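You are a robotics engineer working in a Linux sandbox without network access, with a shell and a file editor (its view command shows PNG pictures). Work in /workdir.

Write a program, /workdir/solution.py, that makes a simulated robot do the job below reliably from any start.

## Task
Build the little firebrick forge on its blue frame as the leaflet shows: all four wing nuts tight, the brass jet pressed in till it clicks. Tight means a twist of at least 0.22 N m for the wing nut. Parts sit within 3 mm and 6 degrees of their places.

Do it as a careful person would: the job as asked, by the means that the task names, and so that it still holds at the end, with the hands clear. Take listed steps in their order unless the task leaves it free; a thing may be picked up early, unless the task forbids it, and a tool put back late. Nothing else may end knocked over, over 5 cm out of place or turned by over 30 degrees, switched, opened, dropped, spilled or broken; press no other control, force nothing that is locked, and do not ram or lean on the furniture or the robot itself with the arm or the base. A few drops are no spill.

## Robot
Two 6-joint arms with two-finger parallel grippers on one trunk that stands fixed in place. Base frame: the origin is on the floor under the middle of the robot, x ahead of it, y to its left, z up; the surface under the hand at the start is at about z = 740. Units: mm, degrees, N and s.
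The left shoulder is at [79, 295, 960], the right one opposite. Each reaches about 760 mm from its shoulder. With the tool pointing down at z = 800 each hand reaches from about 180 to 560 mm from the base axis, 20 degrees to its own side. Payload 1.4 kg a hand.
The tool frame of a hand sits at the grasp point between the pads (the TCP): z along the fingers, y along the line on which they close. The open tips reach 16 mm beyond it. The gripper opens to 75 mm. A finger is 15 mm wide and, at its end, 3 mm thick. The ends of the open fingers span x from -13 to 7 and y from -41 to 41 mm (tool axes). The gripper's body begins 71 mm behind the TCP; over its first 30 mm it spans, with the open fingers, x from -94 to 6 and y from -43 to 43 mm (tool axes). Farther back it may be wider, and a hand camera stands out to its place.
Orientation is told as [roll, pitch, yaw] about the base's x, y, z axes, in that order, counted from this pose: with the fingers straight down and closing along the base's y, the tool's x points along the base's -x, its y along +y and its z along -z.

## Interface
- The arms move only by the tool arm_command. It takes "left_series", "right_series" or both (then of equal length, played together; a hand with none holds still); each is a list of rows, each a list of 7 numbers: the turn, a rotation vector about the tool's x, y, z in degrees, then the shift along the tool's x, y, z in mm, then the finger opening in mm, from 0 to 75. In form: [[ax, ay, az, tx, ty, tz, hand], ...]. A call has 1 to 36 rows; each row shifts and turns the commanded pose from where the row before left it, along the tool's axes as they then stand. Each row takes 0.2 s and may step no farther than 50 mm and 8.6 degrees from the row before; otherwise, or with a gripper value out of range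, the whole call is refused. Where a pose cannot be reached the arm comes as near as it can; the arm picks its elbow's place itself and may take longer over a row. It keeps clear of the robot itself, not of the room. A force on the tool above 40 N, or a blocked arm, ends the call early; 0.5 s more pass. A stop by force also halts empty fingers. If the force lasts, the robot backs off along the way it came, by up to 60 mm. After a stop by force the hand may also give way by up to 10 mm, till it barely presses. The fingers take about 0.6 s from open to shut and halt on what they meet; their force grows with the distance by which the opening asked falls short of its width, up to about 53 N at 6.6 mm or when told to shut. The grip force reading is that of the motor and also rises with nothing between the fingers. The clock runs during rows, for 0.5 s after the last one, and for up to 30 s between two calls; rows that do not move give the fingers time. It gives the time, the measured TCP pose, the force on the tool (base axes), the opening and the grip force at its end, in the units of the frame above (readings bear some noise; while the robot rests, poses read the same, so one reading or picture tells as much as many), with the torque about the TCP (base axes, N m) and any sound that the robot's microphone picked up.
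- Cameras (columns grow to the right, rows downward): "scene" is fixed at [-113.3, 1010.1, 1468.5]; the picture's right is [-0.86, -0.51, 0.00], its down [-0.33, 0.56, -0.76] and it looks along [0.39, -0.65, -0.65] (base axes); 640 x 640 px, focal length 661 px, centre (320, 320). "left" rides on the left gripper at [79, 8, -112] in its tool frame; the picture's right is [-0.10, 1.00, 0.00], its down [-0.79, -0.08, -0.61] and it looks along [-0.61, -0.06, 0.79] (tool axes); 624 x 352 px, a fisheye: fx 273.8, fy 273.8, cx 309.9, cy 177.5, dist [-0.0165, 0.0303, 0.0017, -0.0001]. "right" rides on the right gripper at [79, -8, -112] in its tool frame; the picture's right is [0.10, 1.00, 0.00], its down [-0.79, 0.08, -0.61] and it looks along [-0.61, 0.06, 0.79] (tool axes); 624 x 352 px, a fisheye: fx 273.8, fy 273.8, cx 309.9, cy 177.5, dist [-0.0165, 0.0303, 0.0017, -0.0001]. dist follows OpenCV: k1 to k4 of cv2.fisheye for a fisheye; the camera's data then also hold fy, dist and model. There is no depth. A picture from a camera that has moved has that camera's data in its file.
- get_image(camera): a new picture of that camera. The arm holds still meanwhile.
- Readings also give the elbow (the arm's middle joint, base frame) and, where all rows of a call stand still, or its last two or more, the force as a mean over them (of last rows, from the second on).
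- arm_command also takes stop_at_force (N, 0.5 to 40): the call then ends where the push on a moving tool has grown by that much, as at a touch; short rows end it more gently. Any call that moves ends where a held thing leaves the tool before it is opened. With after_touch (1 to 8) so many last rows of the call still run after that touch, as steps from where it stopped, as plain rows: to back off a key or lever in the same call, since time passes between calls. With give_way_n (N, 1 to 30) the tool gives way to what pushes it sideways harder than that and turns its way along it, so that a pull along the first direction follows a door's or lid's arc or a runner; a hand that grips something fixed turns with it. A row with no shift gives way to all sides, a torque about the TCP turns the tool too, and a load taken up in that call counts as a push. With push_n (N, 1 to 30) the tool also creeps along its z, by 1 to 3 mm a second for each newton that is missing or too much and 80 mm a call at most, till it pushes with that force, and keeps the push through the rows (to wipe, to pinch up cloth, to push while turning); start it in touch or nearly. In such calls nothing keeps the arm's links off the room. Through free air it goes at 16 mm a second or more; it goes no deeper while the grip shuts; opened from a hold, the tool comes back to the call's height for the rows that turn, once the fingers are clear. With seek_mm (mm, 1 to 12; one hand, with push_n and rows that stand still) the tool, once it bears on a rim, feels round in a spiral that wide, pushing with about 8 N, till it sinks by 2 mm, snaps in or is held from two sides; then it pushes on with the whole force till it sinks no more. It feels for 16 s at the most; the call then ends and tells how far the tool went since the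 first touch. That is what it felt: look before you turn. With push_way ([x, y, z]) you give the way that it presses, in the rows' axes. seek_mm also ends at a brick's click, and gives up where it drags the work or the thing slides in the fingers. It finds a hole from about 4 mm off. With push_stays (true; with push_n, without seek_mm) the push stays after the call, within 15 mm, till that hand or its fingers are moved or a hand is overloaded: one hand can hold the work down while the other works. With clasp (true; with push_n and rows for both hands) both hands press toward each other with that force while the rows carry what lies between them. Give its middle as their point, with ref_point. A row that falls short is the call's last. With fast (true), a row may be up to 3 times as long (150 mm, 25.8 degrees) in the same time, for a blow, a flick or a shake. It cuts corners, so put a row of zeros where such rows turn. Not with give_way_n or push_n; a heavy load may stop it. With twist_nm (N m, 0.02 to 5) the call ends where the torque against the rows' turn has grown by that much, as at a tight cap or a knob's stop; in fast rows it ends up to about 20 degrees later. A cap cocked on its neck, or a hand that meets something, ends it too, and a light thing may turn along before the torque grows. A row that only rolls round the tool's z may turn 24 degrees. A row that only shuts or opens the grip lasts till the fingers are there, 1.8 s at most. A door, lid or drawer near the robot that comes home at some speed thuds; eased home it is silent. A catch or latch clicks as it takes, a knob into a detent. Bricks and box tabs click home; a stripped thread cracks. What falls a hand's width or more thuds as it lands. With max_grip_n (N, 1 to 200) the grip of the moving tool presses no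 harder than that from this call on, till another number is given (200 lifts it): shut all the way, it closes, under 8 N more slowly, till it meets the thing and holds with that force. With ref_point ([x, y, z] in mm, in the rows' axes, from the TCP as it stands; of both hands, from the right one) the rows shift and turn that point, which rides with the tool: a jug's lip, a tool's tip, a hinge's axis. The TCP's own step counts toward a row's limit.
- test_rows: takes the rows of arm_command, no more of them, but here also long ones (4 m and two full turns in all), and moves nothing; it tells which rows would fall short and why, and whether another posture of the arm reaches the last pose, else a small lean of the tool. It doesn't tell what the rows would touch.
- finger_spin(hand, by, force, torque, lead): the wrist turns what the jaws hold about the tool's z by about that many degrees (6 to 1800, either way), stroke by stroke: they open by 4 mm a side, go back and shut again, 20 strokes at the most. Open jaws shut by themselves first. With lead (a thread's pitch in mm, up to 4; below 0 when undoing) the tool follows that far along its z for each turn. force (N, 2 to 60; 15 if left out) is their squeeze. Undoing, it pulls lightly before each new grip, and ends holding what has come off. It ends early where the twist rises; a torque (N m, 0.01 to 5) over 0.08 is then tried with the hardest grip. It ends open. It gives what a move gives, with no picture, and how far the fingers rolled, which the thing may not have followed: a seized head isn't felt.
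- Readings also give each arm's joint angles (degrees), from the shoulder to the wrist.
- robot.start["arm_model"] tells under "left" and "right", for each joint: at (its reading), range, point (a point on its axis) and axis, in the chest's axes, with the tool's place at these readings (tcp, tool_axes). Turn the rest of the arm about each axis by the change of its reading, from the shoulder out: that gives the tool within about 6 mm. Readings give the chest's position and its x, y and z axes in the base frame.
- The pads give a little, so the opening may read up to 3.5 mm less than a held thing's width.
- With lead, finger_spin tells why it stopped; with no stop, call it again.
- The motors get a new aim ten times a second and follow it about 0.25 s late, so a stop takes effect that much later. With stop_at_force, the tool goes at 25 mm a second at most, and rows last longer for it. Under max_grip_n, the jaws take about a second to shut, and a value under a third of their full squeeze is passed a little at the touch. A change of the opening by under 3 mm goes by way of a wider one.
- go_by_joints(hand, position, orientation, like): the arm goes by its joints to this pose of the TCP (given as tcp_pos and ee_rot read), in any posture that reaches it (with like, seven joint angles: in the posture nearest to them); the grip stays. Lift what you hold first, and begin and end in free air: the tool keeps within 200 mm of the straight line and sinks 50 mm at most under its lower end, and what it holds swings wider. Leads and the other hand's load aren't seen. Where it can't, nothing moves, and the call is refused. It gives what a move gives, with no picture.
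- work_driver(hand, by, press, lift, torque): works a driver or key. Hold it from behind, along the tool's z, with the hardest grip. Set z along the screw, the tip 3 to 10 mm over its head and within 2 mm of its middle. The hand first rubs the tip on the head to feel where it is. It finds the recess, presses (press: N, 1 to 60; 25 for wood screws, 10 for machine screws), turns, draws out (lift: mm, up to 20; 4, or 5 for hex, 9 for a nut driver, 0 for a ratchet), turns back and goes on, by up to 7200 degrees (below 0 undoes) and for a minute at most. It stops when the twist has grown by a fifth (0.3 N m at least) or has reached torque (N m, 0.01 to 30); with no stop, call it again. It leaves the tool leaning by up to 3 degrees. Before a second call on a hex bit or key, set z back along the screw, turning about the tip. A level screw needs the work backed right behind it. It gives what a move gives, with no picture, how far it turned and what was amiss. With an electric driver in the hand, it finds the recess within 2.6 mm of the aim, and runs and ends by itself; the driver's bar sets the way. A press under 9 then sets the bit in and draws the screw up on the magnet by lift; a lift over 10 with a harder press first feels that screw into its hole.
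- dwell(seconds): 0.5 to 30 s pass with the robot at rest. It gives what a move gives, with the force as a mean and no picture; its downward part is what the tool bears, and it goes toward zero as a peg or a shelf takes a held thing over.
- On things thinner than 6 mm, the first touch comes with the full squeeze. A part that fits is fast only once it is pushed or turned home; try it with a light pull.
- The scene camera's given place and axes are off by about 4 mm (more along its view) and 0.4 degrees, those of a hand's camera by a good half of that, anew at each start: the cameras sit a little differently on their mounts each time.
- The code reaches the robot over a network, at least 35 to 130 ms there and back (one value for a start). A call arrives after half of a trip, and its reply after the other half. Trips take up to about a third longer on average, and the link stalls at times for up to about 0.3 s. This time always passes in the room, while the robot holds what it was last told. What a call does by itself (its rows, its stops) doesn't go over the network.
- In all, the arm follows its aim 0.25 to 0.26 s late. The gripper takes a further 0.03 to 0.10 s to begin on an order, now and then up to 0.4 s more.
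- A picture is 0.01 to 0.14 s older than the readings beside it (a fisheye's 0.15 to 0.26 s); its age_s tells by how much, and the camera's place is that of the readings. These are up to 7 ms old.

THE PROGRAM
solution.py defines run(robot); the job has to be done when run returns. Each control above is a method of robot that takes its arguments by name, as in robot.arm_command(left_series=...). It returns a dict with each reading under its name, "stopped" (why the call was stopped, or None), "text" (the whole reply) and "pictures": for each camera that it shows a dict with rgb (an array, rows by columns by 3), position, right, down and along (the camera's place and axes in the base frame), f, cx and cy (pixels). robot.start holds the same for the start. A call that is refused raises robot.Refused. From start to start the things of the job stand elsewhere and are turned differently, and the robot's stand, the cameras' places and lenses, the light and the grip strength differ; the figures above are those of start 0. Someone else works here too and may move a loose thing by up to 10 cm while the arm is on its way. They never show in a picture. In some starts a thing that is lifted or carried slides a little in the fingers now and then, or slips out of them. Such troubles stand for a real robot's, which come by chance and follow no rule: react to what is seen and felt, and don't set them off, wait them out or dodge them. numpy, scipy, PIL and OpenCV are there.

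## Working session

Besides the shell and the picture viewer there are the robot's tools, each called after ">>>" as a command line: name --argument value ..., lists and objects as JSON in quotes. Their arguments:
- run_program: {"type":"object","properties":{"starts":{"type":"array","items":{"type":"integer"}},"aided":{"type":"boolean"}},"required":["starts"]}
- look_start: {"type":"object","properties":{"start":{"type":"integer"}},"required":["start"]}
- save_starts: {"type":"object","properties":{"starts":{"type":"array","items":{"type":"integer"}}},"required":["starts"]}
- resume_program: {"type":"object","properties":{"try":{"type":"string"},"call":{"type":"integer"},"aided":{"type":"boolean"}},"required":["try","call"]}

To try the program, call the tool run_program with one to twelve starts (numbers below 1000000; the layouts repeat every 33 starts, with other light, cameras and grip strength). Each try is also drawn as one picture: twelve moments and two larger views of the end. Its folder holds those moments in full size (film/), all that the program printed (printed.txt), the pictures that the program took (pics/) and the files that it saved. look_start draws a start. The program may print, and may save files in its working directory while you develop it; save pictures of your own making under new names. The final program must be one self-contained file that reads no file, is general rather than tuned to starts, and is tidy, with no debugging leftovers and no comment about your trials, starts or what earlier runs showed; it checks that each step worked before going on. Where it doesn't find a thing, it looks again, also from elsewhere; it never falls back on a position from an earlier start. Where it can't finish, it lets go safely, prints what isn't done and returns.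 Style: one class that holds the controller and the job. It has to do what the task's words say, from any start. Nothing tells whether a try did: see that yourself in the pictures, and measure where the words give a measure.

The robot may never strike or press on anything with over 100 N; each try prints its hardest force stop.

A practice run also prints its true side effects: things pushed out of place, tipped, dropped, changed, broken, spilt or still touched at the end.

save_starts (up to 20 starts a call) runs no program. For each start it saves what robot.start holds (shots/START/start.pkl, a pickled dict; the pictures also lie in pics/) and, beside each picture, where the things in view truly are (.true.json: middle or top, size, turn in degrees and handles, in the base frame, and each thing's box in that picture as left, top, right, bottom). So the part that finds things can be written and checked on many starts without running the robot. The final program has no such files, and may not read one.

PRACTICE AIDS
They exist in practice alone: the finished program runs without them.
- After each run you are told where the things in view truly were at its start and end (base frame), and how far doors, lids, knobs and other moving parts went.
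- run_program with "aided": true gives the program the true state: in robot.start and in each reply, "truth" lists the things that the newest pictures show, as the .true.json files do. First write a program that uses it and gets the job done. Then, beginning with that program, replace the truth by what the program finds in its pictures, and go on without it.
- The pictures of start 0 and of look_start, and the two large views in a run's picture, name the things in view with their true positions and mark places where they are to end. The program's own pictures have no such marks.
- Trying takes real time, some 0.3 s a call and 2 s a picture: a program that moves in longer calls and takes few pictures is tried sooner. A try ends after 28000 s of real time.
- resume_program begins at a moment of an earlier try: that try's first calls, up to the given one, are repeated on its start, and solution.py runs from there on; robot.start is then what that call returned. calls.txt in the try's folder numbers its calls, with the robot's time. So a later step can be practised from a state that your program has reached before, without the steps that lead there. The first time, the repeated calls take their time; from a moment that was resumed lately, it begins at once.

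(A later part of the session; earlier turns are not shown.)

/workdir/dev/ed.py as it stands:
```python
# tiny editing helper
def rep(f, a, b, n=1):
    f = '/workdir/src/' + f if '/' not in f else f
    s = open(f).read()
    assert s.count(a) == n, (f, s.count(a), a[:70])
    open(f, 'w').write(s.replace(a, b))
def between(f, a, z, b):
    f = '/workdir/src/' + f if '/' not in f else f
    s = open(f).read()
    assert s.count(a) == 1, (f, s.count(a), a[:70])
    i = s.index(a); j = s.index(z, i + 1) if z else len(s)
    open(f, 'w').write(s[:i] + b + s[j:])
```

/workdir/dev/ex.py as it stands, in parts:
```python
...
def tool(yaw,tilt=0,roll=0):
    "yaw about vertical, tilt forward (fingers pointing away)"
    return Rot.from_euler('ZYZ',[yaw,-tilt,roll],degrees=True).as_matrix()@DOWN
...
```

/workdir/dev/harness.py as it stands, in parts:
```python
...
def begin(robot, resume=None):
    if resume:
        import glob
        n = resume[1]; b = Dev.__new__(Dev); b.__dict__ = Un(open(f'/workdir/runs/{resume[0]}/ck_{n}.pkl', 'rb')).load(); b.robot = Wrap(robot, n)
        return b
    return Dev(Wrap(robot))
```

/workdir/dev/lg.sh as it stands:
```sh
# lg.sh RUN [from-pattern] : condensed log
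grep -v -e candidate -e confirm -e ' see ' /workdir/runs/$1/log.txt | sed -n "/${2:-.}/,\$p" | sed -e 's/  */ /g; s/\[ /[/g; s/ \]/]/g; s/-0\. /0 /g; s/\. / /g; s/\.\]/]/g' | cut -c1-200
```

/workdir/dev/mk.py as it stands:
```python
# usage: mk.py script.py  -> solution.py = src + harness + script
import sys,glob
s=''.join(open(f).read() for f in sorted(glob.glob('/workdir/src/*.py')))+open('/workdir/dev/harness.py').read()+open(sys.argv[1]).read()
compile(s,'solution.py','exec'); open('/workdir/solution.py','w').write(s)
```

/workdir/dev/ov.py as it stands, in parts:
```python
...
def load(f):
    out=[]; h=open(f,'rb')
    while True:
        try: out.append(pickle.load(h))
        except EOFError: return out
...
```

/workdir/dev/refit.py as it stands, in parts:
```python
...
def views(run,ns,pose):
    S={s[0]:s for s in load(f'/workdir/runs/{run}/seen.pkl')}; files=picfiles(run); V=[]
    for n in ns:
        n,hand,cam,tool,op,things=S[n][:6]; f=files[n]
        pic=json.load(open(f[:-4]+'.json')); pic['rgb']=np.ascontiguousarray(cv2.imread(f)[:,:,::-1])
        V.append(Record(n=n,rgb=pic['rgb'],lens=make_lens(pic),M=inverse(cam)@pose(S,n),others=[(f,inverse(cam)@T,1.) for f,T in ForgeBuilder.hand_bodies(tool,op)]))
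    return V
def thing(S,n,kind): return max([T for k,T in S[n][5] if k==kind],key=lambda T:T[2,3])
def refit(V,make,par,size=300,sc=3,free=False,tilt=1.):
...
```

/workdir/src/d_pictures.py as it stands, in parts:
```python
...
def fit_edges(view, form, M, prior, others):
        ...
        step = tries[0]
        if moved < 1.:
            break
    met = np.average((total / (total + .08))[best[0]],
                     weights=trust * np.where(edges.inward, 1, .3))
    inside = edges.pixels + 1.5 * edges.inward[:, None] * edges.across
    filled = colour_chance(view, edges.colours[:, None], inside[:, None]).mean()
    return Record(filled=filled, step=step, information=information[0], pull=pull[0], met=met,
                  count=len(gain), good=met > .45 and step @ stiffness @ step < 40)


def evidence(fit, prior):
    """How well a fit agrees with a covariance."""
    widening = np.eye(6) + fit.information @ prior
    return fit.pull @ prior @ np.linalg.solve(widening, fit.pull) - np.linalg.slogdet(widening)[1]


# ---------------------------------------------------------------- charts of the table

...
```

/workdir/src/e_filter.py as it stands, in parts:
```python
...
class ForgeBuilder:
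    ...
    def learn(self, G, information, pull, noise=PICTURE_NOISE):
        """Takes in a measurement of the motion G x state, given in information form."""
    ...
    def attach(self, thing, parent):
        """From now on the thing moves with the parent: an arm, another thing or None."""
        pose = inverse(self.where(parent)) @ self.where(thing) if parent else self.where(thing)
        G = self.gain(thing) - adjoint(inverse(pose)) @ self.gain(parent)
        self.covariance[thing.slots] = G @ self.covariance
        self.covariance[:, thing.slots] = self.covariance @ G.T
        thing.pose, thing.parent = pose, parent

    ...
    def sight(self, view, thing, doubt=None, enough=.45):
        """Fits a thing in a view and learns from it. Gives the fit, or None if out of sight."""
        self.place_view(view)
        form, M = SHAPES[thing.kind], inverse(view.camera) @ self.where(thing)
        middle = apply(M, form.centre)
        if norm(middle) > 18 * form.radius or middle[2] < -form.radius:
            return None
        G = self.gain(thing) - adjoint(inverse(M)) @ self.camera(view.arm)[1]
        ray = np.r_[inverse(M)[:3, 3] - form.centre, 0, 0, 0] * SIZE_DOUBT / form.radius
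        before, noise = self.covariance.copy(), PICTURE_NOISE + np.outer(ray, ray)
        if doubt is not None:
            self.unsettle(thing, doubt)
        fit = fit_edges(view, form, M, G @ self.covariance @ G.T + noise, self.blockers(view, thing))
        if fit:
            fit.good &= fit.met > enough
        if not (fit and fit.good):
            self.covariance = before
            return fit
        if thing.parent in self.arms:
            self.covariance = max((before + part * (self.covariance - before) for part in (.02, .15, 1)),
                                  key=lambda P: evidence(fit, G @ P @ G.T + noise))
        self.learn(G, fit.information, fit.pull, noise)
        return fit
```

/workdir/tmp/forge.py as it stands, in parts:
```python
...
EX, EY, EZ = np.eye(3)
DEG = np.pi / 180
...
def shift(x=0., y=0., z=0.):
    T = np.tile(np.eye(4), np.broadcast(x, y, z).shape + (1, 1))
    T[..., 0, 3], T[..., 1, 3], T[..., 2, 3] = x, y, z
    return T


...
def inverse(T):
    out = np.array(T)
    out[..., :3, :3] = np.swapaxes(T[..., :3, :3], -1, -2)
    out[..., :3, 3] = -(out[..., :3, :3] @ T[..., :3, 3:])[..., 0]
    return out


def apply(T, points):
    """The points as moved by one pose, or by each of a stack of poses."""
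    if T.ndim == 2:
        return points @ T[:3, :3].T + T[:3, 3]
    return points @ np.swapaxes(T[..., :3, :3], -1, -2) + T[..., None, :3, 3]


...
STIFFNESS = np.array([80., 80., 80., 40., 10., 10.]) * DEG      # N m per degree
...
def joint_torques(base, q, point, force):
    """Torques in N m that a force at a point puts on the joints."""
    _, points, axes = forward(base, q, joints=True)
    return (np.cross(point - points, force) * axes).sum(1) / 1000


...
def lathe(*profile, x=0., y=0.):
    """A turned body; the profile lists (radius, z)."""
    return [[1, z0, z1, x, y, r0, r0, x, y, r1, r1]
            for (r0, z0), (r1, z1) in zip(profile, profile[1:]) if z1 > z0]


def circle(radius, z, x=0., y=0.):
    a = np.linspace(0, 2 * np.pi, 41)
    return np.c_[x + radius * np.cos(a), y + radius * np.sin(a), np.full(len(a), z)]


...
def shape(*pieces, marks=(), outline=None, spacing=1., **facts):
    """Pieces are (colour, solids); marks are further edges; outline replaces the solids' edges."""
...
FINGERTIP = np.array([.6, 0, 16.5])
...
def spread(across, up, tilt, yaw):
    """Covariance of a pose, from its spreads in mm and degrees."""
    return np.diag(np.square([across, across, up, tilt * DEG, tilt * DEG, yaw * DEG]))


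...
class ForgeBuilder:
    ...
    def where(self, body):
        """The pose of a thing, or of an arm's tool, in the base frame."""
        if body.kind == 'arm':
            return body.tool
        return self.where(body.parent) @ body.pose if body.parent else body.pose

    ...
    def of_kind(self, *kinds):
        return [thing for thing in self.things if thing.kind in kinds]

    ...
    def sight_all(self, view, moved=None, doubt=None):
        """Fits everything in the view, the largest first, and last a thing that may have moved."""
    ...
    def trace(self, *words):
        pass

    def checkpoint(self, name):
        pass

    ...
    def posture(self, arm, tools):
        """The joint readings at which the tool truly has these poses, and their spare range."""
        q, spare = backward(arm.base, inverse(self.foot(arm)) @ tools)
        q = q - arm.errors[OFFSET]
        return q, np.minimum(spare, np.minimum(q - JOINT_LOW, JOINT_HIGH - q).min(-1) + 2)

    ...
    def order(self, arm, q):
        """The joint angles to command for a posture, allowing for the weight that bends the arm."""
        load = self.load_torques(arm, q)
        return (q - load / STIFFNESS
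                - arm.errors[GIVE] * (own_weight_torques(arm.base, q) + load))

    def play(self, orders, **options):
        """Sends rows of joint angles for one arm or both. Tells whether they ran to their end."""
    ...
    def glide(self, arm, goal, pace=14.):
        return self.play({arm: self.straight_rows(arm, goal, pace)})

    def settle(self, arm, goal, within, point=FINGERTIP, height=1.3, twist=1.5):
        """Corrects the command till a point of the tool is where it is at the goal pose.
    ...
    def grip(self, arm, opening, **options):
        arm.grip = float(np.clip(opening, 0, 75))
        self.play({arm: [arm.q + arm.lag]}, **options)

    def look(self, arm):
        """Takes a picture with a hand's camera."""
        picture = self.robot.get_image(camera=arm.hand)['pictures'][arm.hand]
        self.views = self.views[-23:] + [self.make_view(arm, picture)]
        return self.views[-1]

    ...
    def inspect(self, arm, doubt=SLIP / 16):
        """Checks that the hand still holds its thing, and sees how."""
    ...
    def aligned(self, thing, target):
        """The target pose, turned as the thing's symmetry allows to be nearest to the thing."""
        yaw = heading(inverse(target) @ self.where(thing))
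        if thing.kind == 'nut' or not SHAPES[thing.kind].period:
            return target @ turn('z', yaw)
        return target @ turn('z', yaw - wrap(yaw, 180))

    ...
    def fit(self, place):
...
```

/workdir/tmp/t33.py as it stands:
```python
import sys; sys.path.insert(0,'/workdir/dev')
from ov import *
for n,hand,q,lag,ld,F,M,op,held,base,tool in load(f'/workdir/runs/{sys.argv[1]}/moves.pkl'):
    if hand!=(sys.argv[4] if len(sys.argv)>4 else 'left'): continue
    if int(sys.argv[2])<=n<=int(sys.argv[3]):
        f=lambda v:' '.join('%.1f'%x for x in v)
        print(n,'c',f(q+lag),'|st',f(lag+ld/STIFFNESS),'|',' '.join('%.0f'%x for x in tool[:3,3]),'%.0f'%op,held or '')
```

View /workdir/tmp/m.png

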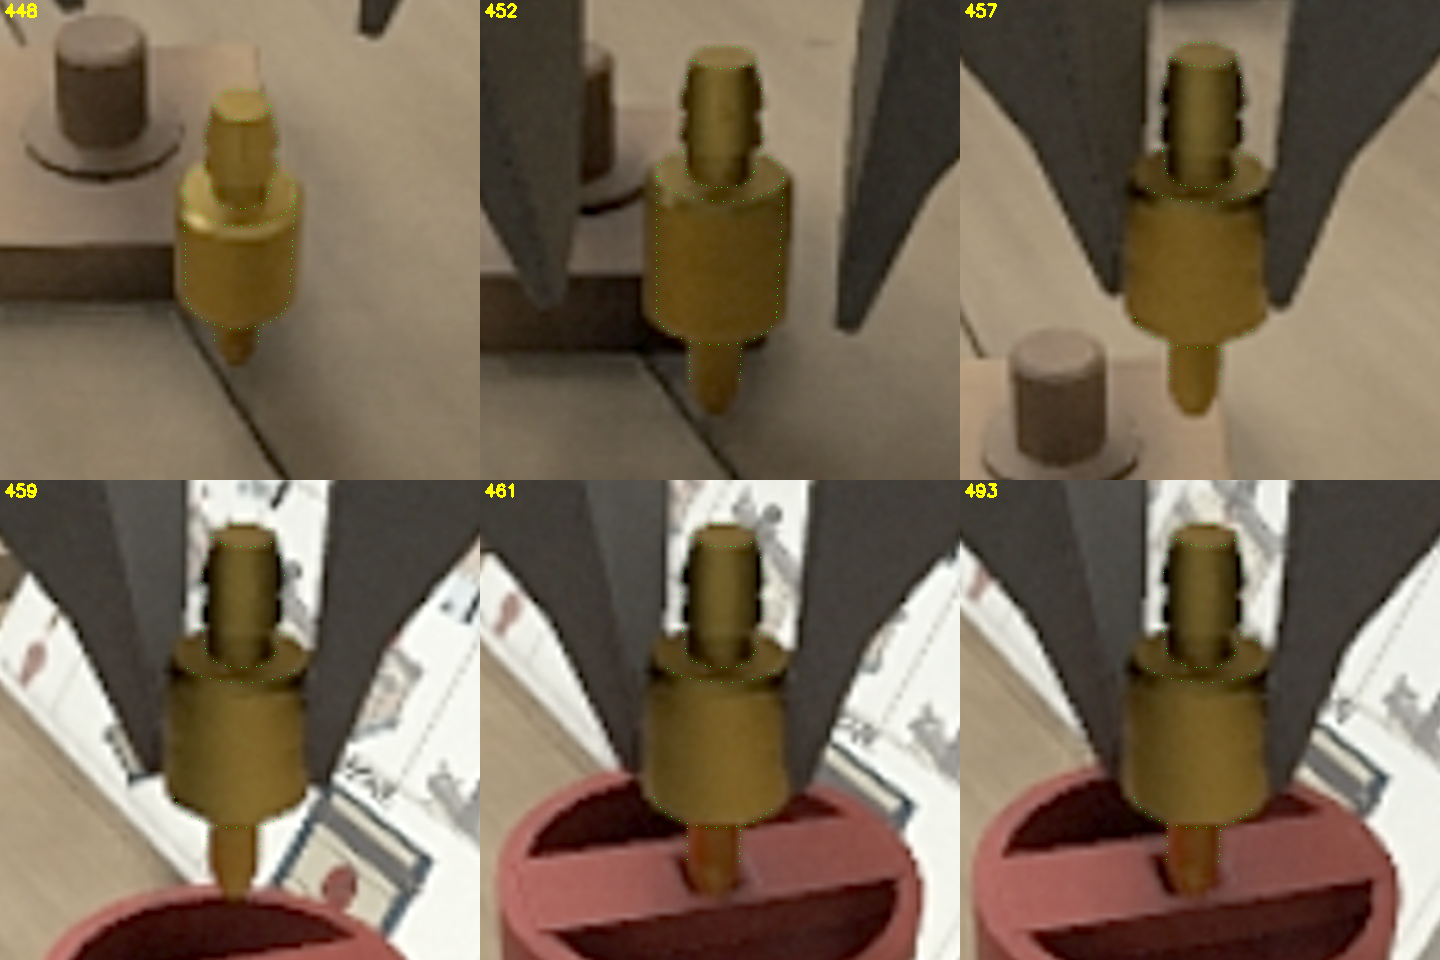

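>>> resume_program --try "035_start9" --call 497

```text
start 9: the program ran to its end; ended at 708 s after 17 calls; force stops 0; side effects: bf jet is still touched; picture: runs/036_start9/film.png
truly, at the start (base frame, mm): forge frame middle [451.0, 1.0, 822.0], turned -79.0 degrees; flat firebrick middle [291.0, 186.0, 756.0], turned -3.0 degrees; flat firebrick middle [490.0, 171.0, 756.0], turned -2.0 degrees; flat firebrick middle [301.0, 264.0, 756.0], turned 2.0 degrees; flat firebrick middle [504.0, 285.0, 756.0], turned 0.0 degrees; flat firebrick middle [300.0, 412.0, 756.0], turned 169.0 degrees; bored firebrick middle [476.0, 367.0, 756.0], turned 9.0 degrees; long firebrick middle [470.0, -145.0, 768.0], turned -91.0 degrees; clamp bar middle [233.0, -34.0, 745.0], turned -88.0 degrees; long firebrick middle [504.0, -231.0, 768.0], turned -87.0 degrees; clamp bar middle [298.0, 41.0, 745.0], turned -86.0 degrees; short firebrick middle [653.0, -301.0, 768.0], turned -179.0 degrees; burner nozzle middle [264.0, -398.0, 763.0], turned -7.0 degrees; burner pipe middle [324.0, -298.0, 796.0], turned -111.0 degrees; air bell middle [468.0, -413.0, 765.0], turned 94.0 degrees; wing nut middle [308.0, -142.0, 749.0], turned 107.0 degrees
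truly, at the end (base frame, mm): forge frame middle [415.0, 1.0, 822.0], turned -89.0 degrees; flat firebrick middle [359.0, 2.0, 865.0], turned -91.0 degrees; flat firebrick middle [359.0, 2.0, 776.0], turned -90.0 degrees; flat firebrick middle [414.0, 2.0, 776.0], turned -90.0 degrees; flat firebrick middle [470.0, 3.0, 776.0], turned -90.0 degrees; flat firebrick middle [473.0, 0.0, 865.0], turned 90.0 degrees; bored firebrick middle [418.0, 5.0, 865.0], turned -90.0 degrees; long firebrick middle [415.0, -54.0, 820.0], turned -90.0 degrees; clamp bar middle [470.0, 1.0, 886.0], turned -90.0 degrees; long firebrick middle [414.0, 57.0, 820.0], turned -89.0 degrees; clamp bar middle [360.0, 0.0, 886.0], turned -90.0 degrees; burner nozzle middle [418.0, 6.0, 880.0], turned 94.0 degrees; burner pipe middle [418.0, 6.0, 925.0], turned -61.0 degrees; air bell middle [417.0, 7.0, 975.0], turned 166.0 degrees; wing nut middle [489.0, -337.0, 749.0], turned 137.0 degrees; wing nut middle [639.0, -84.0, 749.0], turned 37.0 degrees
```

```bash
cd /workdir; sh dev/lg.sh 036_start9
```

```text
[498 695] f 0.50 [417.2 7.7 1019.9] [0.1 0.6 0.6 1.5 -0.5 -0.1] []
[499 696] f 1 [417.4 7.1 1019.6] [0.1 0.8 0.6 1.6 -0.4 -0.1] []
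[500 697] f 1.50 [416.8 7 1019.5] [0.1 1 0.7 1.5 -0.4 -0.1] []
[501 697] f 2 [416.9 4.9 1019.9] [0.2 1.2 0.9 1.3 -0.4 -0.1] []
[502 698] f 2.50 [417.4 7.3 1019.6] [0.1 1.4 0.7 2 -0.4 -0.1] []
[503 699] f 3 [417.7 6.9 1019.6] [0.2 1.6 0.7 2.2 -0.3 -0.2] []
[504 700] f 4 [416.6 6.8 1019.2] [0 1.9 1 2 -0.1 -0.2] []
[505 701] f 5 [418.4 6.3 1019.6] [0.2 2.2 1.2 2.4 -0.3 -0.2] []
[506 701] f 6 [417.4 7.2 1019.4] [0.1 2.5 1.4 2.5 -0.3 -0.3] []
[507 702] f 8 [415.7 9 1019.4] [-0.1 3.2 1.8 2.8 -0.2 -0] []
[508 703] f 10 [417.9 9.6 1019.2] [0.1 3.7 2.1 3.5 -0.5 -0.2] []
[509 704] f 6 [417.4 8.9 1019.3] [0.1 2.5 1.4 2.7 -0.6 -0.1] []
[510 705] f 3 [417 9 1019.4] [0.1 1.5 0.8 2.3 -0.6 0.1] []
[511 706] f 0 [417.7 7.2 1020.3] [0.1 0.7 0.2 1.7 -0.5 0.1] []
[512 706] f -2 [417.1 6.6 1021.5] [0.1 0.1 -0.2 1.3 -0.3 0.2] []
[512 706] CHECKPOINT pressed
[514 708] lifted [418.5 8 951.7] [420.2 11.1 995.9]
```

```bash
cd /workdir; cat > tmp/t42.py <<'E'
import sys; sys.path.insert(0,'/workdir/dev')
from refit import *
def pose(S,n):
    if n<455: return thing(S,n,'jet')
    return S[n][3]@inverse(S[457][3])@thing(S,457,'jet')
V=views('035_start9',[448,452,457,459,461,493],pose)
def make(r0,r1,z1,z2,r,r2,rb,rt,h): return shape(('grey',lathe((r0,0),(r1,3.5),(r1,z1),(r,z1),(r,z2-1),(r2,z2),(3.6,z2),(rb,z2+4),(rb,h-5),(rt,h))),outline=[circle(r0,0),circle(r,z1),circle(r2,z2),circle(3.6,z2),circle(rt,h)],spacing=.7)
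refit(V,make,dict(r0=1.8,r1=3,z1=12,z2=29.5,r=7.5,r2=6.8,rb=4.3,rt=3.3,h=43),size=480,sc=5)
E
python tmp/t42.py
cat > dev/x_b.py <<'E'
def rel(b,arm):
    bell=b.of_kind('bell')[0]; v=b.look(arm); b.sight_all(v,bell,spread(3,.5,2,0))
    D=inverse(b.aligned(bell,np.eye(4)))@b.where(bell); B=b.where(bell); J=b.where(arm.held or b.of_kind('jet')[0])
    return 'bell',apply(B,50*EZ),B[:2,2]/DEG,'jet',apply(J,12*EZ)-apply(B,50*EZ),(J[:2,2]-B[:2,2])/DEG
def run(robot):
    b=begin(robot,('035_start9',497)); arm=b.arms[1]
    try:
        T=arm.tool.copy(); c=b.where(arm.held)[:3,3]; b.trace(*rel(b,arm))
        for f,x,y in [(4,0,0),(4,-2,-2),(4,-4,-4),(4,-6,-6),(4,-6,-2),(4,-2,-6),(4,-3,-3),(8,-3,-3),(8,0,-3),(8,-3,0),(8,-3,-3),(12,-3,-3),(16,-3,-3),(8,-3,-3),(2,-3,-3)]:
            q=b.posture(arm,shift(x,y,0)@T)[0]
            b.play({arm:[b.order(arm,q)+f*joint_torques(arm.base,arm.q,c,-EZ)/STIFFNESS]})
            b.trace('f',f,x,y,arm.tool[:3,3],[l for l in b.reply['text'].split('\n') if 'heard' in l],*rel(b,arm))
    except Exception as e:
        traceback.print_exc(limit=-2,file=b.robot.log); b.robot.log.flush()
E
python dev/mk.py dev/x_b.py
```

```text
r0=2.40 r1=3.00 z1=12.00 z2=29.50 r=6.90 r2=6.80 rb=4.30 rt=3.30 h=43.00 0.335
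r0=2.40 r1=3.00 z1=12.00 z2=29.50 r=6.90 r2=7.10 rb=4.30 rt=3.30 h=43.00 0.343
r0=2.40 r1=3.00 z1=12.00 z2=29.65 r=6.90 r2=7.10 rb=4.30 rt=3.45 h=43.00 0.348
448 along 1.4 [ 0.32 -0.15 -0.  ]; 452 along 0.8 [-0.14 -0.04 -0.  ]; 457 along -0.0 [-0.24  0.09 -0.  ]; 459 along 0.0 [-0.24  0.04 -0.  ]; 461 along -0.0 [-0.28  0.1  -0.  ]; 493 along 0.1 [-0.2   0.03 -0.  ]; 
```

>>> resume_program --try "035_start9" --call 497

```text
start 9: the program ran to its end; ended at 710 s after 31 calls; force stops 0; side effects: bf bell is still touched; bf jet is still touched; picture: runs/037_start9/film.png
truly, at the start (base frame, mm): forge frame middle [451.0, 1.0, 822.0], turned -79.0 degrees; flat firebrick middle [291.0, 186.0, 756.0], turned -3.0 degrees; flat firebrick middle [490.0, 171.0, 756.0], turned -2.0 degrees; flat firebrick middle [301.0, 264.0, 756.0], turned 2.0 degrees; flat firebrick middle [504.0, 285.0, 756.0], turned 0.0 degrees; flat firebrick middle [300.0, 412.0, 756.0], turned 169.0 degrees; bored firebrick middle [476.0, 367.0, 756.0], turned 9.0 degrees; long firebrick middle [470.0, -145.0, 768.0], turned -91.0 degrees; clamp bar middle [233.0, -34.0, 745.0], turned -88.0 degrees; long firebrick middle [504.0, -231.0, 768.0], turned -87.0 degrees; clamp bar middle [298.0, 41.0, 745.0], turned -86.0 degrees; short firebrick middle [653.0, -301.0, 768.0], turned -179.0 degrees; burner nozzle middle [264.0, -398.0, 763.0], turned -7.0 degrees; burner pipe middle [324.0, -298.0, 796.0], turned -111.0 degrees; air bell middle [468.0, -413.0, 765.0], turned 94.0 degrees; wing nut middle [308.0, -142.0, 749.0], turned 107.0 degrees
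truly, at the end (base frame, mm): forge frame middle [415.0, 1.0, 822.0], turned -89.0 degrees; flat firebrick middle [359.0, 2.0, 865.0], turned -91.0 degrees; flat firebrick middle [359.0, 2.0, 776.0], turned -90.0 degrees; flat firebrick middle [414.0, 2.0, 776.0], turned -90.0 degrees; flat firebrick middle [470.0, 3.0, 776.0], turned -90.0 degrees; flat firebrick middle [473.0, 0.0, 865.0], turned 90.0 degrees; bored firebrick middle [418.0, 5.0, 865.0], turned -90.0 degrees; long firebrick middle [415.0, -54.0, 820.0], turned -90.0 degrees; clamp bar middle [470.0, 1.0, 886.0], turned -90.0 degrees; long firebrick middle [414.0, 57.0, 820.0], turned -89.0 degrees; clamp bar middle [360.0, 0.0, 886.0], turned -90.0 degrees; burner nozzle middle [418.0, 6.0, 880.0], turned 94.0 degrees; burner pipe middle [417.0, 7.0, 926.0], turned -61.0 degrees; air bell middle [416.0, 8.0, 975.0], turned 166.0 degrees; wing nut middle [489.0, -337.0, 749.0], turned 137.0 degrees; wing nut middle [639.0, -84.0, 749.0], turned 37.0 degrees
```

```bash
cd /workdir; sh dev/lg.sh 037_start9
```

```text
[498 0] bell [417.9 7.4 1001.6] [-0.2 -0.2] jet [1.9 3.3 -0.9] [0.1 -0.7]
[500 695] f 4 0 0 [416.6 8.6 1019.6] [] bell [418.3 9.1 1001.6] [-0.1 0.5] jet [2.3 3.5 -1.4] [-0.3 -1.5]
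[502 696] f 4 -2 -2 [417.7 7.5 1020.1] [] bell [418.7 9.4 1001.6] [0.1 0.6] jet [2.7 4 -1.1] [0 -0.7]
[504 697] f 4 -4 -4 [415.9 7.4 1019.8] [] bell [417.6 8.5 1001.5] [-0.5 0.2] jet [3.1 4.4 -1.4] [0.4 0.2]
[506 698] f 4 -6 -6 [415.7 6.4 1019.8] [] bell [416.8 7.6 1001.4] [-0.9 -0.2] jet [3.6 5 -1.9] [0.5 0.7]
[508 699] f 4 -6 -2 [414.6 7.1 1019.6] [] bell [416.9 7.8 1001.6] [-0.8 -0.1] jet [3.8 5.2 -2] [0.3 0.7]
[510 700] f 4 -2 -6 [414.7 5.4 1019.9] [] bell [415.9 7.3 1001.6] [-1.4 -0.3] jet [4.1 5.5 -2.3] [1.1 1.3]
[512 701] f 4 -3 -3 [414.5 6.3 1020] [] bell [416.2 7.6 1001.6] [-1.2 -0.2] jet [4.4 5.8 -2.7] [1.1 1.3]
[514 702] f 8 -3 -3 [415.6 7.4 1019.5] [] bell [417 8.6 1001.6] [-0.8 0.3] jet [4.7 6.3 -3] [0.6 0.8]
[516 704] f 8 0 -3 [417.2 9.2 1019.4] [] bell [418.7 10.5 1001.6] [0.1 1.2] jet [5 6.6 -3.1] [-0.4 -0.2]
[518 705] f 8 -3 0 [416.3 10.3 1019.8] [] bell [418.6 10.7 1001.6] [0 1.2] jet [5.2 6.8 -3.3] [-0.2 -0.1]
[520 706] f 8 -3 -3 [417.9 8.6 1019.3] [] bell [418.9 10.8 1001.6] [0.1 1.4] jet [5.4 7 -3.6] [-0.4 -0.4]
[522 707] f 12 -3 -3 [416.2 11.2 1019.6] [] bell [418.7 11.3 1001.6] [-0.1 1.5] jet [5.5 7.1 -3.6] [-0.4 -0.6]
[524 708] f 16 -3 -3 [418.4 9.5 1019.8] [] bell [419.4 11.8 1001.7] [0.3 1.9] jet [5.6 7.2 -3.7] [-0.9 -1.1]
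[526 709] f 8 -3 -3 [416.1 8.8 1019.7] [] bell [417.9 10.5 1001.7] [-0.4 1.3] jet [5.7 7.3 -3.8] [0.1 -0.1]
[528 710] f 2 -3 -3 [416.5 6.8 1020.6] [] bell [416.7 9.1 1001.6] [-1 0.4] jet [5.8 7.5 -4] [0.9 1]
```

```bash
cd /workdir; grep inhand runs/035_start9/log.txt | head -5;  python tmp/t33.py 035_start9 447 458 right; python - <<'E'
import sys; sys.path.insert(0,'/workdir/dev')
from ov import *
for run,ns,k in (('035_start9',(448,452,457,459,461,497),'jet'),('033_start9',(357,362),'nozzle'),('033_start9',(390,392,397,400),'pipe'),('034_start9',(420,423,428,436),'bell')):
  for s in load(f'/workdir/runs/{run}/seen.pkl'):
    if s[0] in ns:
        T=[T for kk,T in s[5] if kk==k][0]; print(k,s[0],T[:3,3],apply(inverse(T)@s[3],FINGERTIP))
  print(s[8][:6],s[8][6:12],s[8][12:15],s[8][15:18]/DEG,s[8][18:21],s[8][21:24]/DEG)
E
```

```text
[457 639]   inhand [-0.4  0.3  1.3] [ 0.4  1.4 -0.1]
[459 643]   inhand [-0.   0.2  0.2] [ 1.2 -0.5  0. ]
[461 646]   inhand [-0.   0.2  0.1] [ 0.7 -0.1  0. ]
[463 649]   inhand [-0.   0.   0.2] [ 0.4 -0.1  0. ]
[465 652]   inhand [-0.1 -0.   0.1] [ 0.2 -0.1  0.1]
447 c -17.5 5.4 139.2 26.6 25.0 76.4 |st -0.2 -0.8 0.7 -0.5 0.4 -0.0 | 324 -344 817 29 
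449 c -16.9 7.0 139.6 26.0 25.3 75.5 |st 0.4 0.4 0.5 -0.3 0.3 -0.5 | 322 -343 813 29 
450 c -16.5 7.0 138.7 25.3 25.4 75.2 |st 0.4 0.1 -0.3 -0.3 0.4 -0.5 | 325 -342 813 29 
451 c -16.9 15.2 142.4 14.1 25.0 75.7 |st 0.2 0.4 0.2 -0.2 -0.0 -0.1 | 325 -343 773 29 
453 c -16.3 14.4 142.4 13.9 24.9 75.4 |st 0.4 -0.3 0.1 -0.3 -0.1 -0.3 | 326 -342 773 29 
454 c -16.3 14.4 142.4 13.5 25.6 75.3 |st 0.2 -0.3 0.1 -0.5 0.2 -0.3 | 328 -340 774 29 
455 c -16.3 14.4 142.4 13.5 25.6 75.3 |st 0.3 -0.3 0.1 -0.4 0.1 -0.2 | 328 -341 774 14 
456 c -16.8 5.2 138.2 26.4 25.5 75.6 |st 0.1 -0.4 -0.4 0.0 -0.0 -0.0 | 328 -341 819 14 jet
458 c 41.5 27.8 54.6 65.7 2.1 9.2 |st 0.1 0.4 0.0 -0.3 -0.3 -0.1 | 413 1 1054 14 jet
jet 448 [ 331.34 -336.26  739.99] [-3.29 -1.95 61.49]
jet 452 [ 331.93 -335.52  740.  ] [-2.78 -2.14 17.83]
jet 457 [ 330.25 -335.05  785.98] [ 0.59  0.84 17.71]
jet 459 [ 416.79    5.92 1021.93] [ 0.76  1.01 17.51]
jet 461 [ 418.54    7.45 1000.97] [ 0.79  1.04 17.41]
jet 497 [419.81  10.64 988.75] [ 1.15  1.47 16.41]
[-0.71  0.39 -0.14  2.74  2.24 -0.08] [0.   0.05 0.01 0.06 0.93 0.89] [12.33 -1.24 -0.83] [-0.01 -0.99  0.  ] [-3.95  0.49 -1.2 ] [-0.26 -0.12  0.34]
nozzle 357 [ 269.11 -401.3   739.98] [-1.6   5.94 64.18]
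nozzle 362 [ 269.6  -401.52  739.98] [-3.18  1.26 31.1 ]
[-0.7   0.42 -0.11  2.66  2.28 -0.06] [0.   0.05 0.02 0.08 0.91 0.89] [12.43 -1.67 -0.11] [-0.04 -0.97  0.  ] [-3.89  0.39 -1.01] [-0.28 -0.14  0.34]
pipe 390 [ 326.7  -298.46  754.03] [  0.18   1.52 103.69]
pipe 392 [ 327.28 -298.4   754.03] [-3.79 -0.57 55.17]
pipe 397 [ 324.93 -298.23  800.24] [-1.87 -0.42 55.  ]
pipe 400 [418.68   6.16 923.12] [-2.2  -0.46 54.86]
[-0.7   0.42 -0.11  2.66  2.28 -0.06] [0.   0.05 0.02 0.08 0.91 0.89] [12.43 -1.67 -0.11] [-0.04 -0.97  0.  ] [-3.89  0.39 -1.01] [-0.28 -0.14  0.34]
bell 420 [ 472.11 -413.63  740.11] [-0.72  3.27 64.6 ]
bell 423 [ 472.45 -413.58  740.12] [-2.66  1.07 33.84]
bell 428 [ 464.22 -411.24  768.08] [-0.36 -0.22 34.56]
bell 436 [419.65   8.71 950.2 ] [ 0.23 -0.32 34.13]
[-0.71  0.44 -0.1   2.65  2.27 -0.08] [0.   0.05 0.02 0.08 0.9  0.89] [12.44 -1.61 -0.1 ] [-0.03 -0.98  0.  ] [-3.91  0.4  -1.02] [-0.27 -0.13  0.34]
```

```bash
cd /workdir
python - <<'E'
import sys; sys.path.insert(0,'dev')
from ed import *
between('d_pictures.py',"def evidence(","# ---------------------------------------------------------------- charts","")
rep('d_pictures.py',"count=len(gain), good=","shown=np.abs(gain @ step).mean(),\n                  count=len(gain), good=")
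between('e_filter.py',"        if not (fit and fit.good):",None,'''        if fit and fit.good and (thing.parent not in self.arms or fit.shown > .4):
            self.learn(G, fit.information, fit.pull, noise)
        else:
            self.covariance = before
        return fit
''')
between('/workdir/dev/x_b.py',"        T=arm.tool.copy()","    except",'''        T=shift(-1,-1,5)@arm.tool; jet=arm.held; c=b.where(jet)[:3,3]
        b.play({arm:[arm.q+arm.lag/2,arm.q]}); b.attach(jet,b.frame); arm.held=None; b.grip(arm,28); b.trace(*rel(b,arm))
        b.trace([t for t in b.robot.truth if 'jet' in t['name'] or 'bell' in t['name']])
        b.glide(arm,T); b.settle(arm,T,1.); b.grip(arm,0); b.attach(jet,arm); arm.held=jet; b.inspect(arm); b.checkpoint('regrip')
        for f,x,y in [(1,0,0),(2,0,0),(3,0,0),(4,0,0),(5,0,0),(6,0,0),(7,0,0),(8,0,0),(10,0,0),(12,0,0),(4,0,0),(4,-4,-4),(4,-8,-8),(4,0,0),(4,4,-4),(4,8,-8),(8,0,0),(0,0,0),(-2,0,0),(-4,0,0),(0,0,0)]:
            q=b.posture(arm,shift(x,y,0)@T)[0]
            b.play({arm:[b.order(arm,q)+f*joint_torques(arm.base,arm.q,c,-EZ)/STIFFNESS]})
            b.trace('f',f,x,y,arm.tool[:3,3],[l for l in b.reply['text'].split('\\n') if 'heard' in l],*rel(b,arm),[t['foot_top_z'][0] for t in b.robot.truth if 'jet' in t['name'] or 'bell' in t['name']])
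''')
E
python dev/mk.py dev/x_b.py
```

```text
(no output)
```

>>> resume_program --try "035_start9" --call 497 --aided true

```text
start 9: the program ran to its end; ended at 722 s after 48 calls; force stops 0; side effects: bf jet is still touched; picture: runs/038_start9/film.png
truly, at the start (base frame, mm): forge frame middle [451.0, 1.0, 822.0], turned -79.0 degrees; flat firebrick middle [291.0, 186.0, 756.0], turned -3.0 degrees; flat firebrick middle [490.0, 171.0, 756.0], turned -2.0 degrees; flat firebrick middle [301.0, 264.0, 756.0], turned 2.0 degrees; flat firebrick middle [504.0, 285.0, 756.0], turned 0.0 degrees; flat firebrick middle [300.0, 412.0, 756.0], turned 169.0 degrees; bored firebrick middle [476.0, 367.0, 756.0], turned 9.0 degrees; long firebrick middle [470.0, -145.0, 768.0], turned -91.0 degrees; clamp bar middle [233.0, -34.0, 745.0], turned -88.0 degrees; long firebrick middle [504.0, -231.0, 768.0], turned -87.0 degrees; clamp bar middle [298.0, 41.0, 745.0], turned -86.0 degrees; short firebrick middle [653.0, -301.0, 768.0], turned -179.0 degrees; burner nozzle middle [264.0, -398.0, 763.0], turned -7.0 degrees; burner pipe middle [324.0, -298.0, 796.0], turned -111.0 degrees; air bell middle [468.0, -413.0, 765.0], turned 94.0 degrees; wing nut middle [308.0, -142.0, 749.0], turned 107.0 degrees
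truly, at the end (base frame, mm): forge frame middle [415.0, 1.0, 822.0], turned -89.0 degrees; flat firebrick middle [359.0, 2.0, 865.0], turned -91.0 degrees; flat firebrick middle [359.0, 2.0, 776.0], turned -90.0 degrees; flat firebrick middle [414.0, 2.0, 776.0], turned -90.0 degrees; flat firebrick middle [470.0, 3.0, 776.0], turned -90.0 degrees; flat firebrick middle [473.0, 0.0, 865.0], turned 90.0 degrees; bored firebrick middle [418.0, 5.0, 865.0], turned -90.0 degrees; long firebrick middle [415.0, -54.0, 820.0], turned -90.0 degrees; clamp bar middle [470.0, 1.0, 886.0], turned -90.0 degrees; long firebrick middle [414.0, 57.0, 820.0], turned -89.0 degrees; clamp bar middle [360.0, 0.0, 886.0], turned -89.0 degrees; burner nozzle middle [418.0, 6.0, 880.0], turned 94.0 degrees; burner pipe middle [417.0, 6.0, 926.0], turned -61.0 degrees; air bell middle [417.0, 6.0, 976.0], turned 166.0 degrees; wing nut middle [489.0, -337.0, 749.0], turned 137.0 degrees; wing nut middle [639.0, -84.0, 749.0], turned 37.0 degrees
```

```bash
cd /workdir; grep -v ' see ' runs/038_start9/log.txt | sed 's/  */ /g' | cut -c1-500
```

```text
[500 696] bell [ 418.5 7.8 1001.6] [0. 0.] jet [ 1.8 2.3 -0.2] [-0.3 -0.9]
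[500 696] [{'name': 'air bell', 'centre': [417.0, 7.0, 975.0], 'size': [46.0, 46.0, 50.0], 'yaw': 166.0, 'tilt': 0, 'foot_top_z': [950.0, 1000.0]}]
[501 697] settle 0 [ 0.2 -0.2 0.9] 0.00
[503 698] inhand [-0.4 -0.3 0.7] [ 0.1 -0.4 0.2]
[503 698] CHECKPOINT regrip
[505 699] f 1 0 0 [ 414.5 6.8 1024.3] [] bell [ 418.3 8.6 1001.6] [-0.1 0.2] jet [ 1.5 1.8 -0.2] [-0.5 -1.2] [950.0]
[507 700] f 2 0 0 [ 415.9 5.5 1024.4] [] bell [ 418.4 8.6 1001.5] [-0.1 0.3] jet [ 1.6 1.9 -0.2] [-0.6 -1.3] [950.0]
[508 702] arm_command {'heard': 'snap'}
[509 702] f 3 0 0 [ 415. 5. 1023.6] ['heard: snap'] bell [ 417.6 8.5 1001.6] [-1.3 0.6] jet [ 2.1 1.9 -1. ] [ 0.6 -0.8] [949.0]
[511 703] f 4 0 0 [ 414.5 5.9 1023.1] [] bell [ 417.6 8.7 1001.7] [-1.4 0.7] jet [ 2.8 2.8 -1.4] [ 0.3 -0.3] [949.0]
[513 704] f 5 0 0 [ 415.1 5.6 1023.6] [] bell [ 417.7 8.8 1001.7] [-1.3 0.6] jet [ 3.7 3.7 -2.1] [0.2 0.1] [949.0]
[515 705] f 6 0 0 [ 414.5 6.9 1023.9] [] bell [ 417.6 9.1 1001.7] [-1.3 0.6] jet [ 4.3 4.4 -2.4] [-0.3 0.2] [949.0]
[517 706] f 7 0 0 [ 415.1 5.2 1023.1] [] bell [ 417.7 8.8 1001.6] [-1.3 0.6] jet [ 5. 5.2 -3.1] [-0.4 0.4] [949.0]
[519 707] f 8 0 0 [ 415.2 5.9 1023.7] [] bell [ 417.7 9.1 1001.6] [-1.3 0.7] jet [ 5. 5.2 -3.1] [-0.4 0.3] [949.0]
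[521 708] f 10 0 0 [ 413.9 6.7 1023.6] [] bell [ 417.6 9.1 1001.7] [-1.3 0.6] jet [ 5.3 5.5 -3.3] [-0.5 0.7] [949.0]
[523 709] f 12 0 0 [ 414.6 6.3 1023.5] [] bell [ 417.5 9.1 1001.7] [-1.4 0.6] jet [ 5.4 5.7 -3.6] [-0.6 0.6] [949.0]
[525 710] f 4 0 0 [ 416.6 4.4 1023.9] [] bell [ 417.9 9. 1001.7] [-1.2 0.7] jet [ 5.4 5.6 -3.5] [-0.6 0.6] [949.0]
[527 712] f 4 -4 -4 [ 413.5 6. 1023.5] [] bell [ 416.9 8.4 1001.7] [-1.7 0.1] jet [ 5.4 5.7 -3.5] [-0.5 0.7] [949.0]
[529 713] f 4 -8 -8 [ 412.2 3.6 1023.7] [] bell [ 415.2 7. 1001.7] [-2.1 -0.4] jet [ 5.3 5.6 -3.2] [-0.5 0.7] [949.0]
[531 714] f 4 0 0 [ 414.5 5.5 1023.2] [] bell [ 417. 8.6 1001.7] [-1.3 0.4] jet [ 5.5 5.8 -3.7] [-0.5 0.7] [950.0]
[533 715] f 4 4 -4 [ 415.4 5.4 1023.5] [] bell [ 418.1 8.5 1001.7] [-1.2 0.4] jet [ 5.5 5.8 -3.7] [-0.5 0.7] [950.0]
[535 716] f 4 8 -8 [ 417.1 3.7 1023.1] [] bell [ 418.6 7.9 1001.6] [-0.5 -0.2] jet [ 5.4 5.9 -3.7] [-0.5 0.7] [950.0]
[537 717] f 8 0 0 [ 415.9 5.2 1023.1] [] bell [ 418.4 8.4 1001.5] [-0.6 0.1] jet [ 5.4 5.8 -3.7] [-0.6 0.7] [950.0]
[539 718] f 0 0 0 [ 416.2 4.3 1024.5] [] bell [ 418.6 7.8 1001.6] [-0.7 0.3] jet [ 5.2 5.4 -3.4] [-0.5 0.8] [950.0]
[541 719] f -2 0 0 [ 416.2 4.4 1024.3] [] bell [ 418.8 7.8 1001.6] [-0.8 0.6] jet [ 5.2 5.4 -3.3] [-0.5 0.6] [950.0]
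[543 720] f -4 0 0 [ 416.3 4.2 1025.8] [] bell [ 419. 8.2 1001.9] [-1. 0.9] jet [ 5. 5. -2.9] [-0.6 0.6] [951.0]
[545 721] f 0 0 0 [ 414.9 4.9 1023.5] [] bell [ 417.9 7.5 1002. ] [-1. 0.9] jet [ 5.4 5.6 -3.6] [-0.4 0.7] [950.0]
```

```bash
cd /workdir
for r in 023_start9 023_start2 023_start4 025_start9; do sh dev/lg.sh $r | grep -e peck -e sunk -e DONE -e pushed -e ' row' | grep -B1 -e DONE | grep -v '^--' | cut -c1-75; echo; done
```

```text
[85 147] peck [-1.6 0.6] -> [-1 -1.5 1.3] [-0.6 -0.7 -0.2] [0 0.6 0.2 -0.1 
[89 151] DONE flat [-1.5 -2.1 -0.1] [0 0 -0.1]
[105 177] peck [0.3 1.3] -> [-1 -1.5 1.1] [-0.5 0.5 0.1] [0 0.9 0.4 -0.4 -0
[109 182] DONE flat [-0.9 -13.6 -0.1] [0 -0.1 0]
[145 230] row [-0.7 -55.5 20.2] [-0.5 0.9 20.1] [-0.5 56.3 20.2]
[145 230] DONE flat [-0.7 -0.2 0.2] [0.1 -0.3 -1.2]
[160 256] peck [0 0] -> [-0.8 0.5 0.8] [0.1 -0.3 0.3] [-0.1 1.7 0.5 -0.3 0.
[164 261] DONE long [0.9 1.1 0.1] [-0.1 0 0.4]
[190 295] peck [-0.9 0.2] -> [0.6 -0.5 0] [-0.2 -0.6 0] [0.1 1.3 0.4 -0.2 0
[194 299] DONE long [0.5 -0.2 -0] [-0.1 -0.1 -0]
[219 336] sunk [-1.2 -0.9 0.2] [0.2 -0.1 0.1] [-0.3 2 1.2 -0.4 0 0.3]
[223 340] DONE short [-0.1 -1.6 0.3] [0 0 0.3]
[238 365] peck [-0.3 -1.7] -> [-0.2 -1.2 1.4] [0.1 -0.2 -0] [0 1 1 -0.6 -0.
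[242 370] DONE bored [-0.3 -1.2 0.5] [0 -0.1 0]
[280 413] row [3.2 55.9 109.6] [0.2 -6.2 110.2]
[280 413] DONE flat [3.2 0.6 0.6] [0.2 -0.5 1.5]
[314 455] row [-1.5 -55.5 109.4] [-0.6 0.2 110.4] [2.6 58.4 109.7]
[314 455] DONE flat [-1.5 -0.2 0.4] [0.2 -0.3 -2.1]

[167 247] sunk [0.8 -0.3 1.7] [-0.4 0 0.2] [-0.1 1.1 1.8 -1.5 0.5 0.3]
[171 251] DONE flat [0.9 -4 -0] [0 0 -0.4]
[211 301] sunk [0.1 -0.6 1.6] [-0.3 0.4 -0.1] [0 1.4 1.3 -1.1 0.7 0]
[215 306] DONE flat [-1.2 -17.4 0] [0 -0.1 -0.2]
[268 366] row [-0.4 -55 20] [0.2 1.2 20] [1.7 57.4 20.1]
[268 366] DONE flat [-0.4 0.3 0] [0.3 -0.1 -0.3]
[288 394] peck [-0.8 -0] -> [1 -0.5 -0.4] [-0.1 -0.3 -0.1] [0.1 1.2 0.9 -0.
[292 400] DONE long [0.7 -0.4 0.1] [0 -0.1 -0.2]
[342 455] peck [1.9 2.7] -> [-1.3 -1.2 1.6] [0 0.5 -0.3] [0.3 1.3 1.6 -1.6 
[346 459] DONE long [-5.4 1 0.2] [0 -0.1 -0.1]
[371 495] sunk [-1.6 0.1 -0.1] [0 0.4 -0.1] [0 1.9 1.3 -0.2 -0.9 -0.1]
[375 500] DONE short [-0.8 -0.2 0.1] [0 0.1 0.5]
[402 537] peck [-2.6 2.6] -> [1.1 -0.5 1.3] [-0.5 -0.1 -0.1] [0.3 0.8 1.7 -
[406 540] DONE bored [0.1 -3.1 0.5] [0 -0.1 -0]
[469 604] row [1.7 55.2 109.5] [1.3 -6.3 110.1]
[469 604] DONE flat [1.7 -0.1 0.5] [0.2 -0.3 2.6]
[532 677] row [-2.6 -55.3 109] [1.8 -0.5 110.2] [0 55.6 109.3]
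[532 677] DONE flat [-2.6 0 0] [0.2 -0.1 0.5]

[108 181] sunk [0.4 -2.1 1.3] [-0.2 0 -0] [0.1 1.7 0.4 -0.3 0.4 0.1]
[112 185] DONE flat [0.4 -3 -0] [0 0 0.1]
[133 218] peck [2.5 0.7] -> [0.2 0.6 0.8] [0.1 0.2 0.3] [0.1 0.9 0.4 -0.1 0
[137 223] DONE flat [0 -12.4 -0] [0.1 0 0.4]
[180 270] row [1.6 -54.5 19.9] [-0.1 1.2 20.2] [0.5 56.7 20.2]
[180 270] DONE flat [1.6 0.8 -0.1] [0 -0.3 -0.4]
[197 300] peck [-1.4 1.3] -> [1.2 -0.1 0.3] [-0.1 -0.5 0.1] [0.1 1 1.1 -0.5
[201 304] DONE long [2.7 0.6 0.1] [0 0 0.2]
[224 343] peck [-3 0.7] -> [0.7 0.2 0.3] [-0.1 -0.7 0.1] [0 1.3 0.9 -0.1 -0
[228 347] DONE long [0.7 0.2 -0.1] [0 -0.2 -0]

[331 478] sunk [0.3 0.3 1.7] [0.1 0 -0] [0.1 1.2 1.7 -0.6 -0.1 0.5]
[335 482] DONE bar [0.9 0.2 0.7] [0 -0.1 0]
[350 504] sunk [0.7 0.2 1.7] [-0.1 0.3 -0.1] [0.2 1.3 2 -1 -0.8 -0]
[354 508] DONE bar [3 0.2 0.5] [0 0 -0]
```

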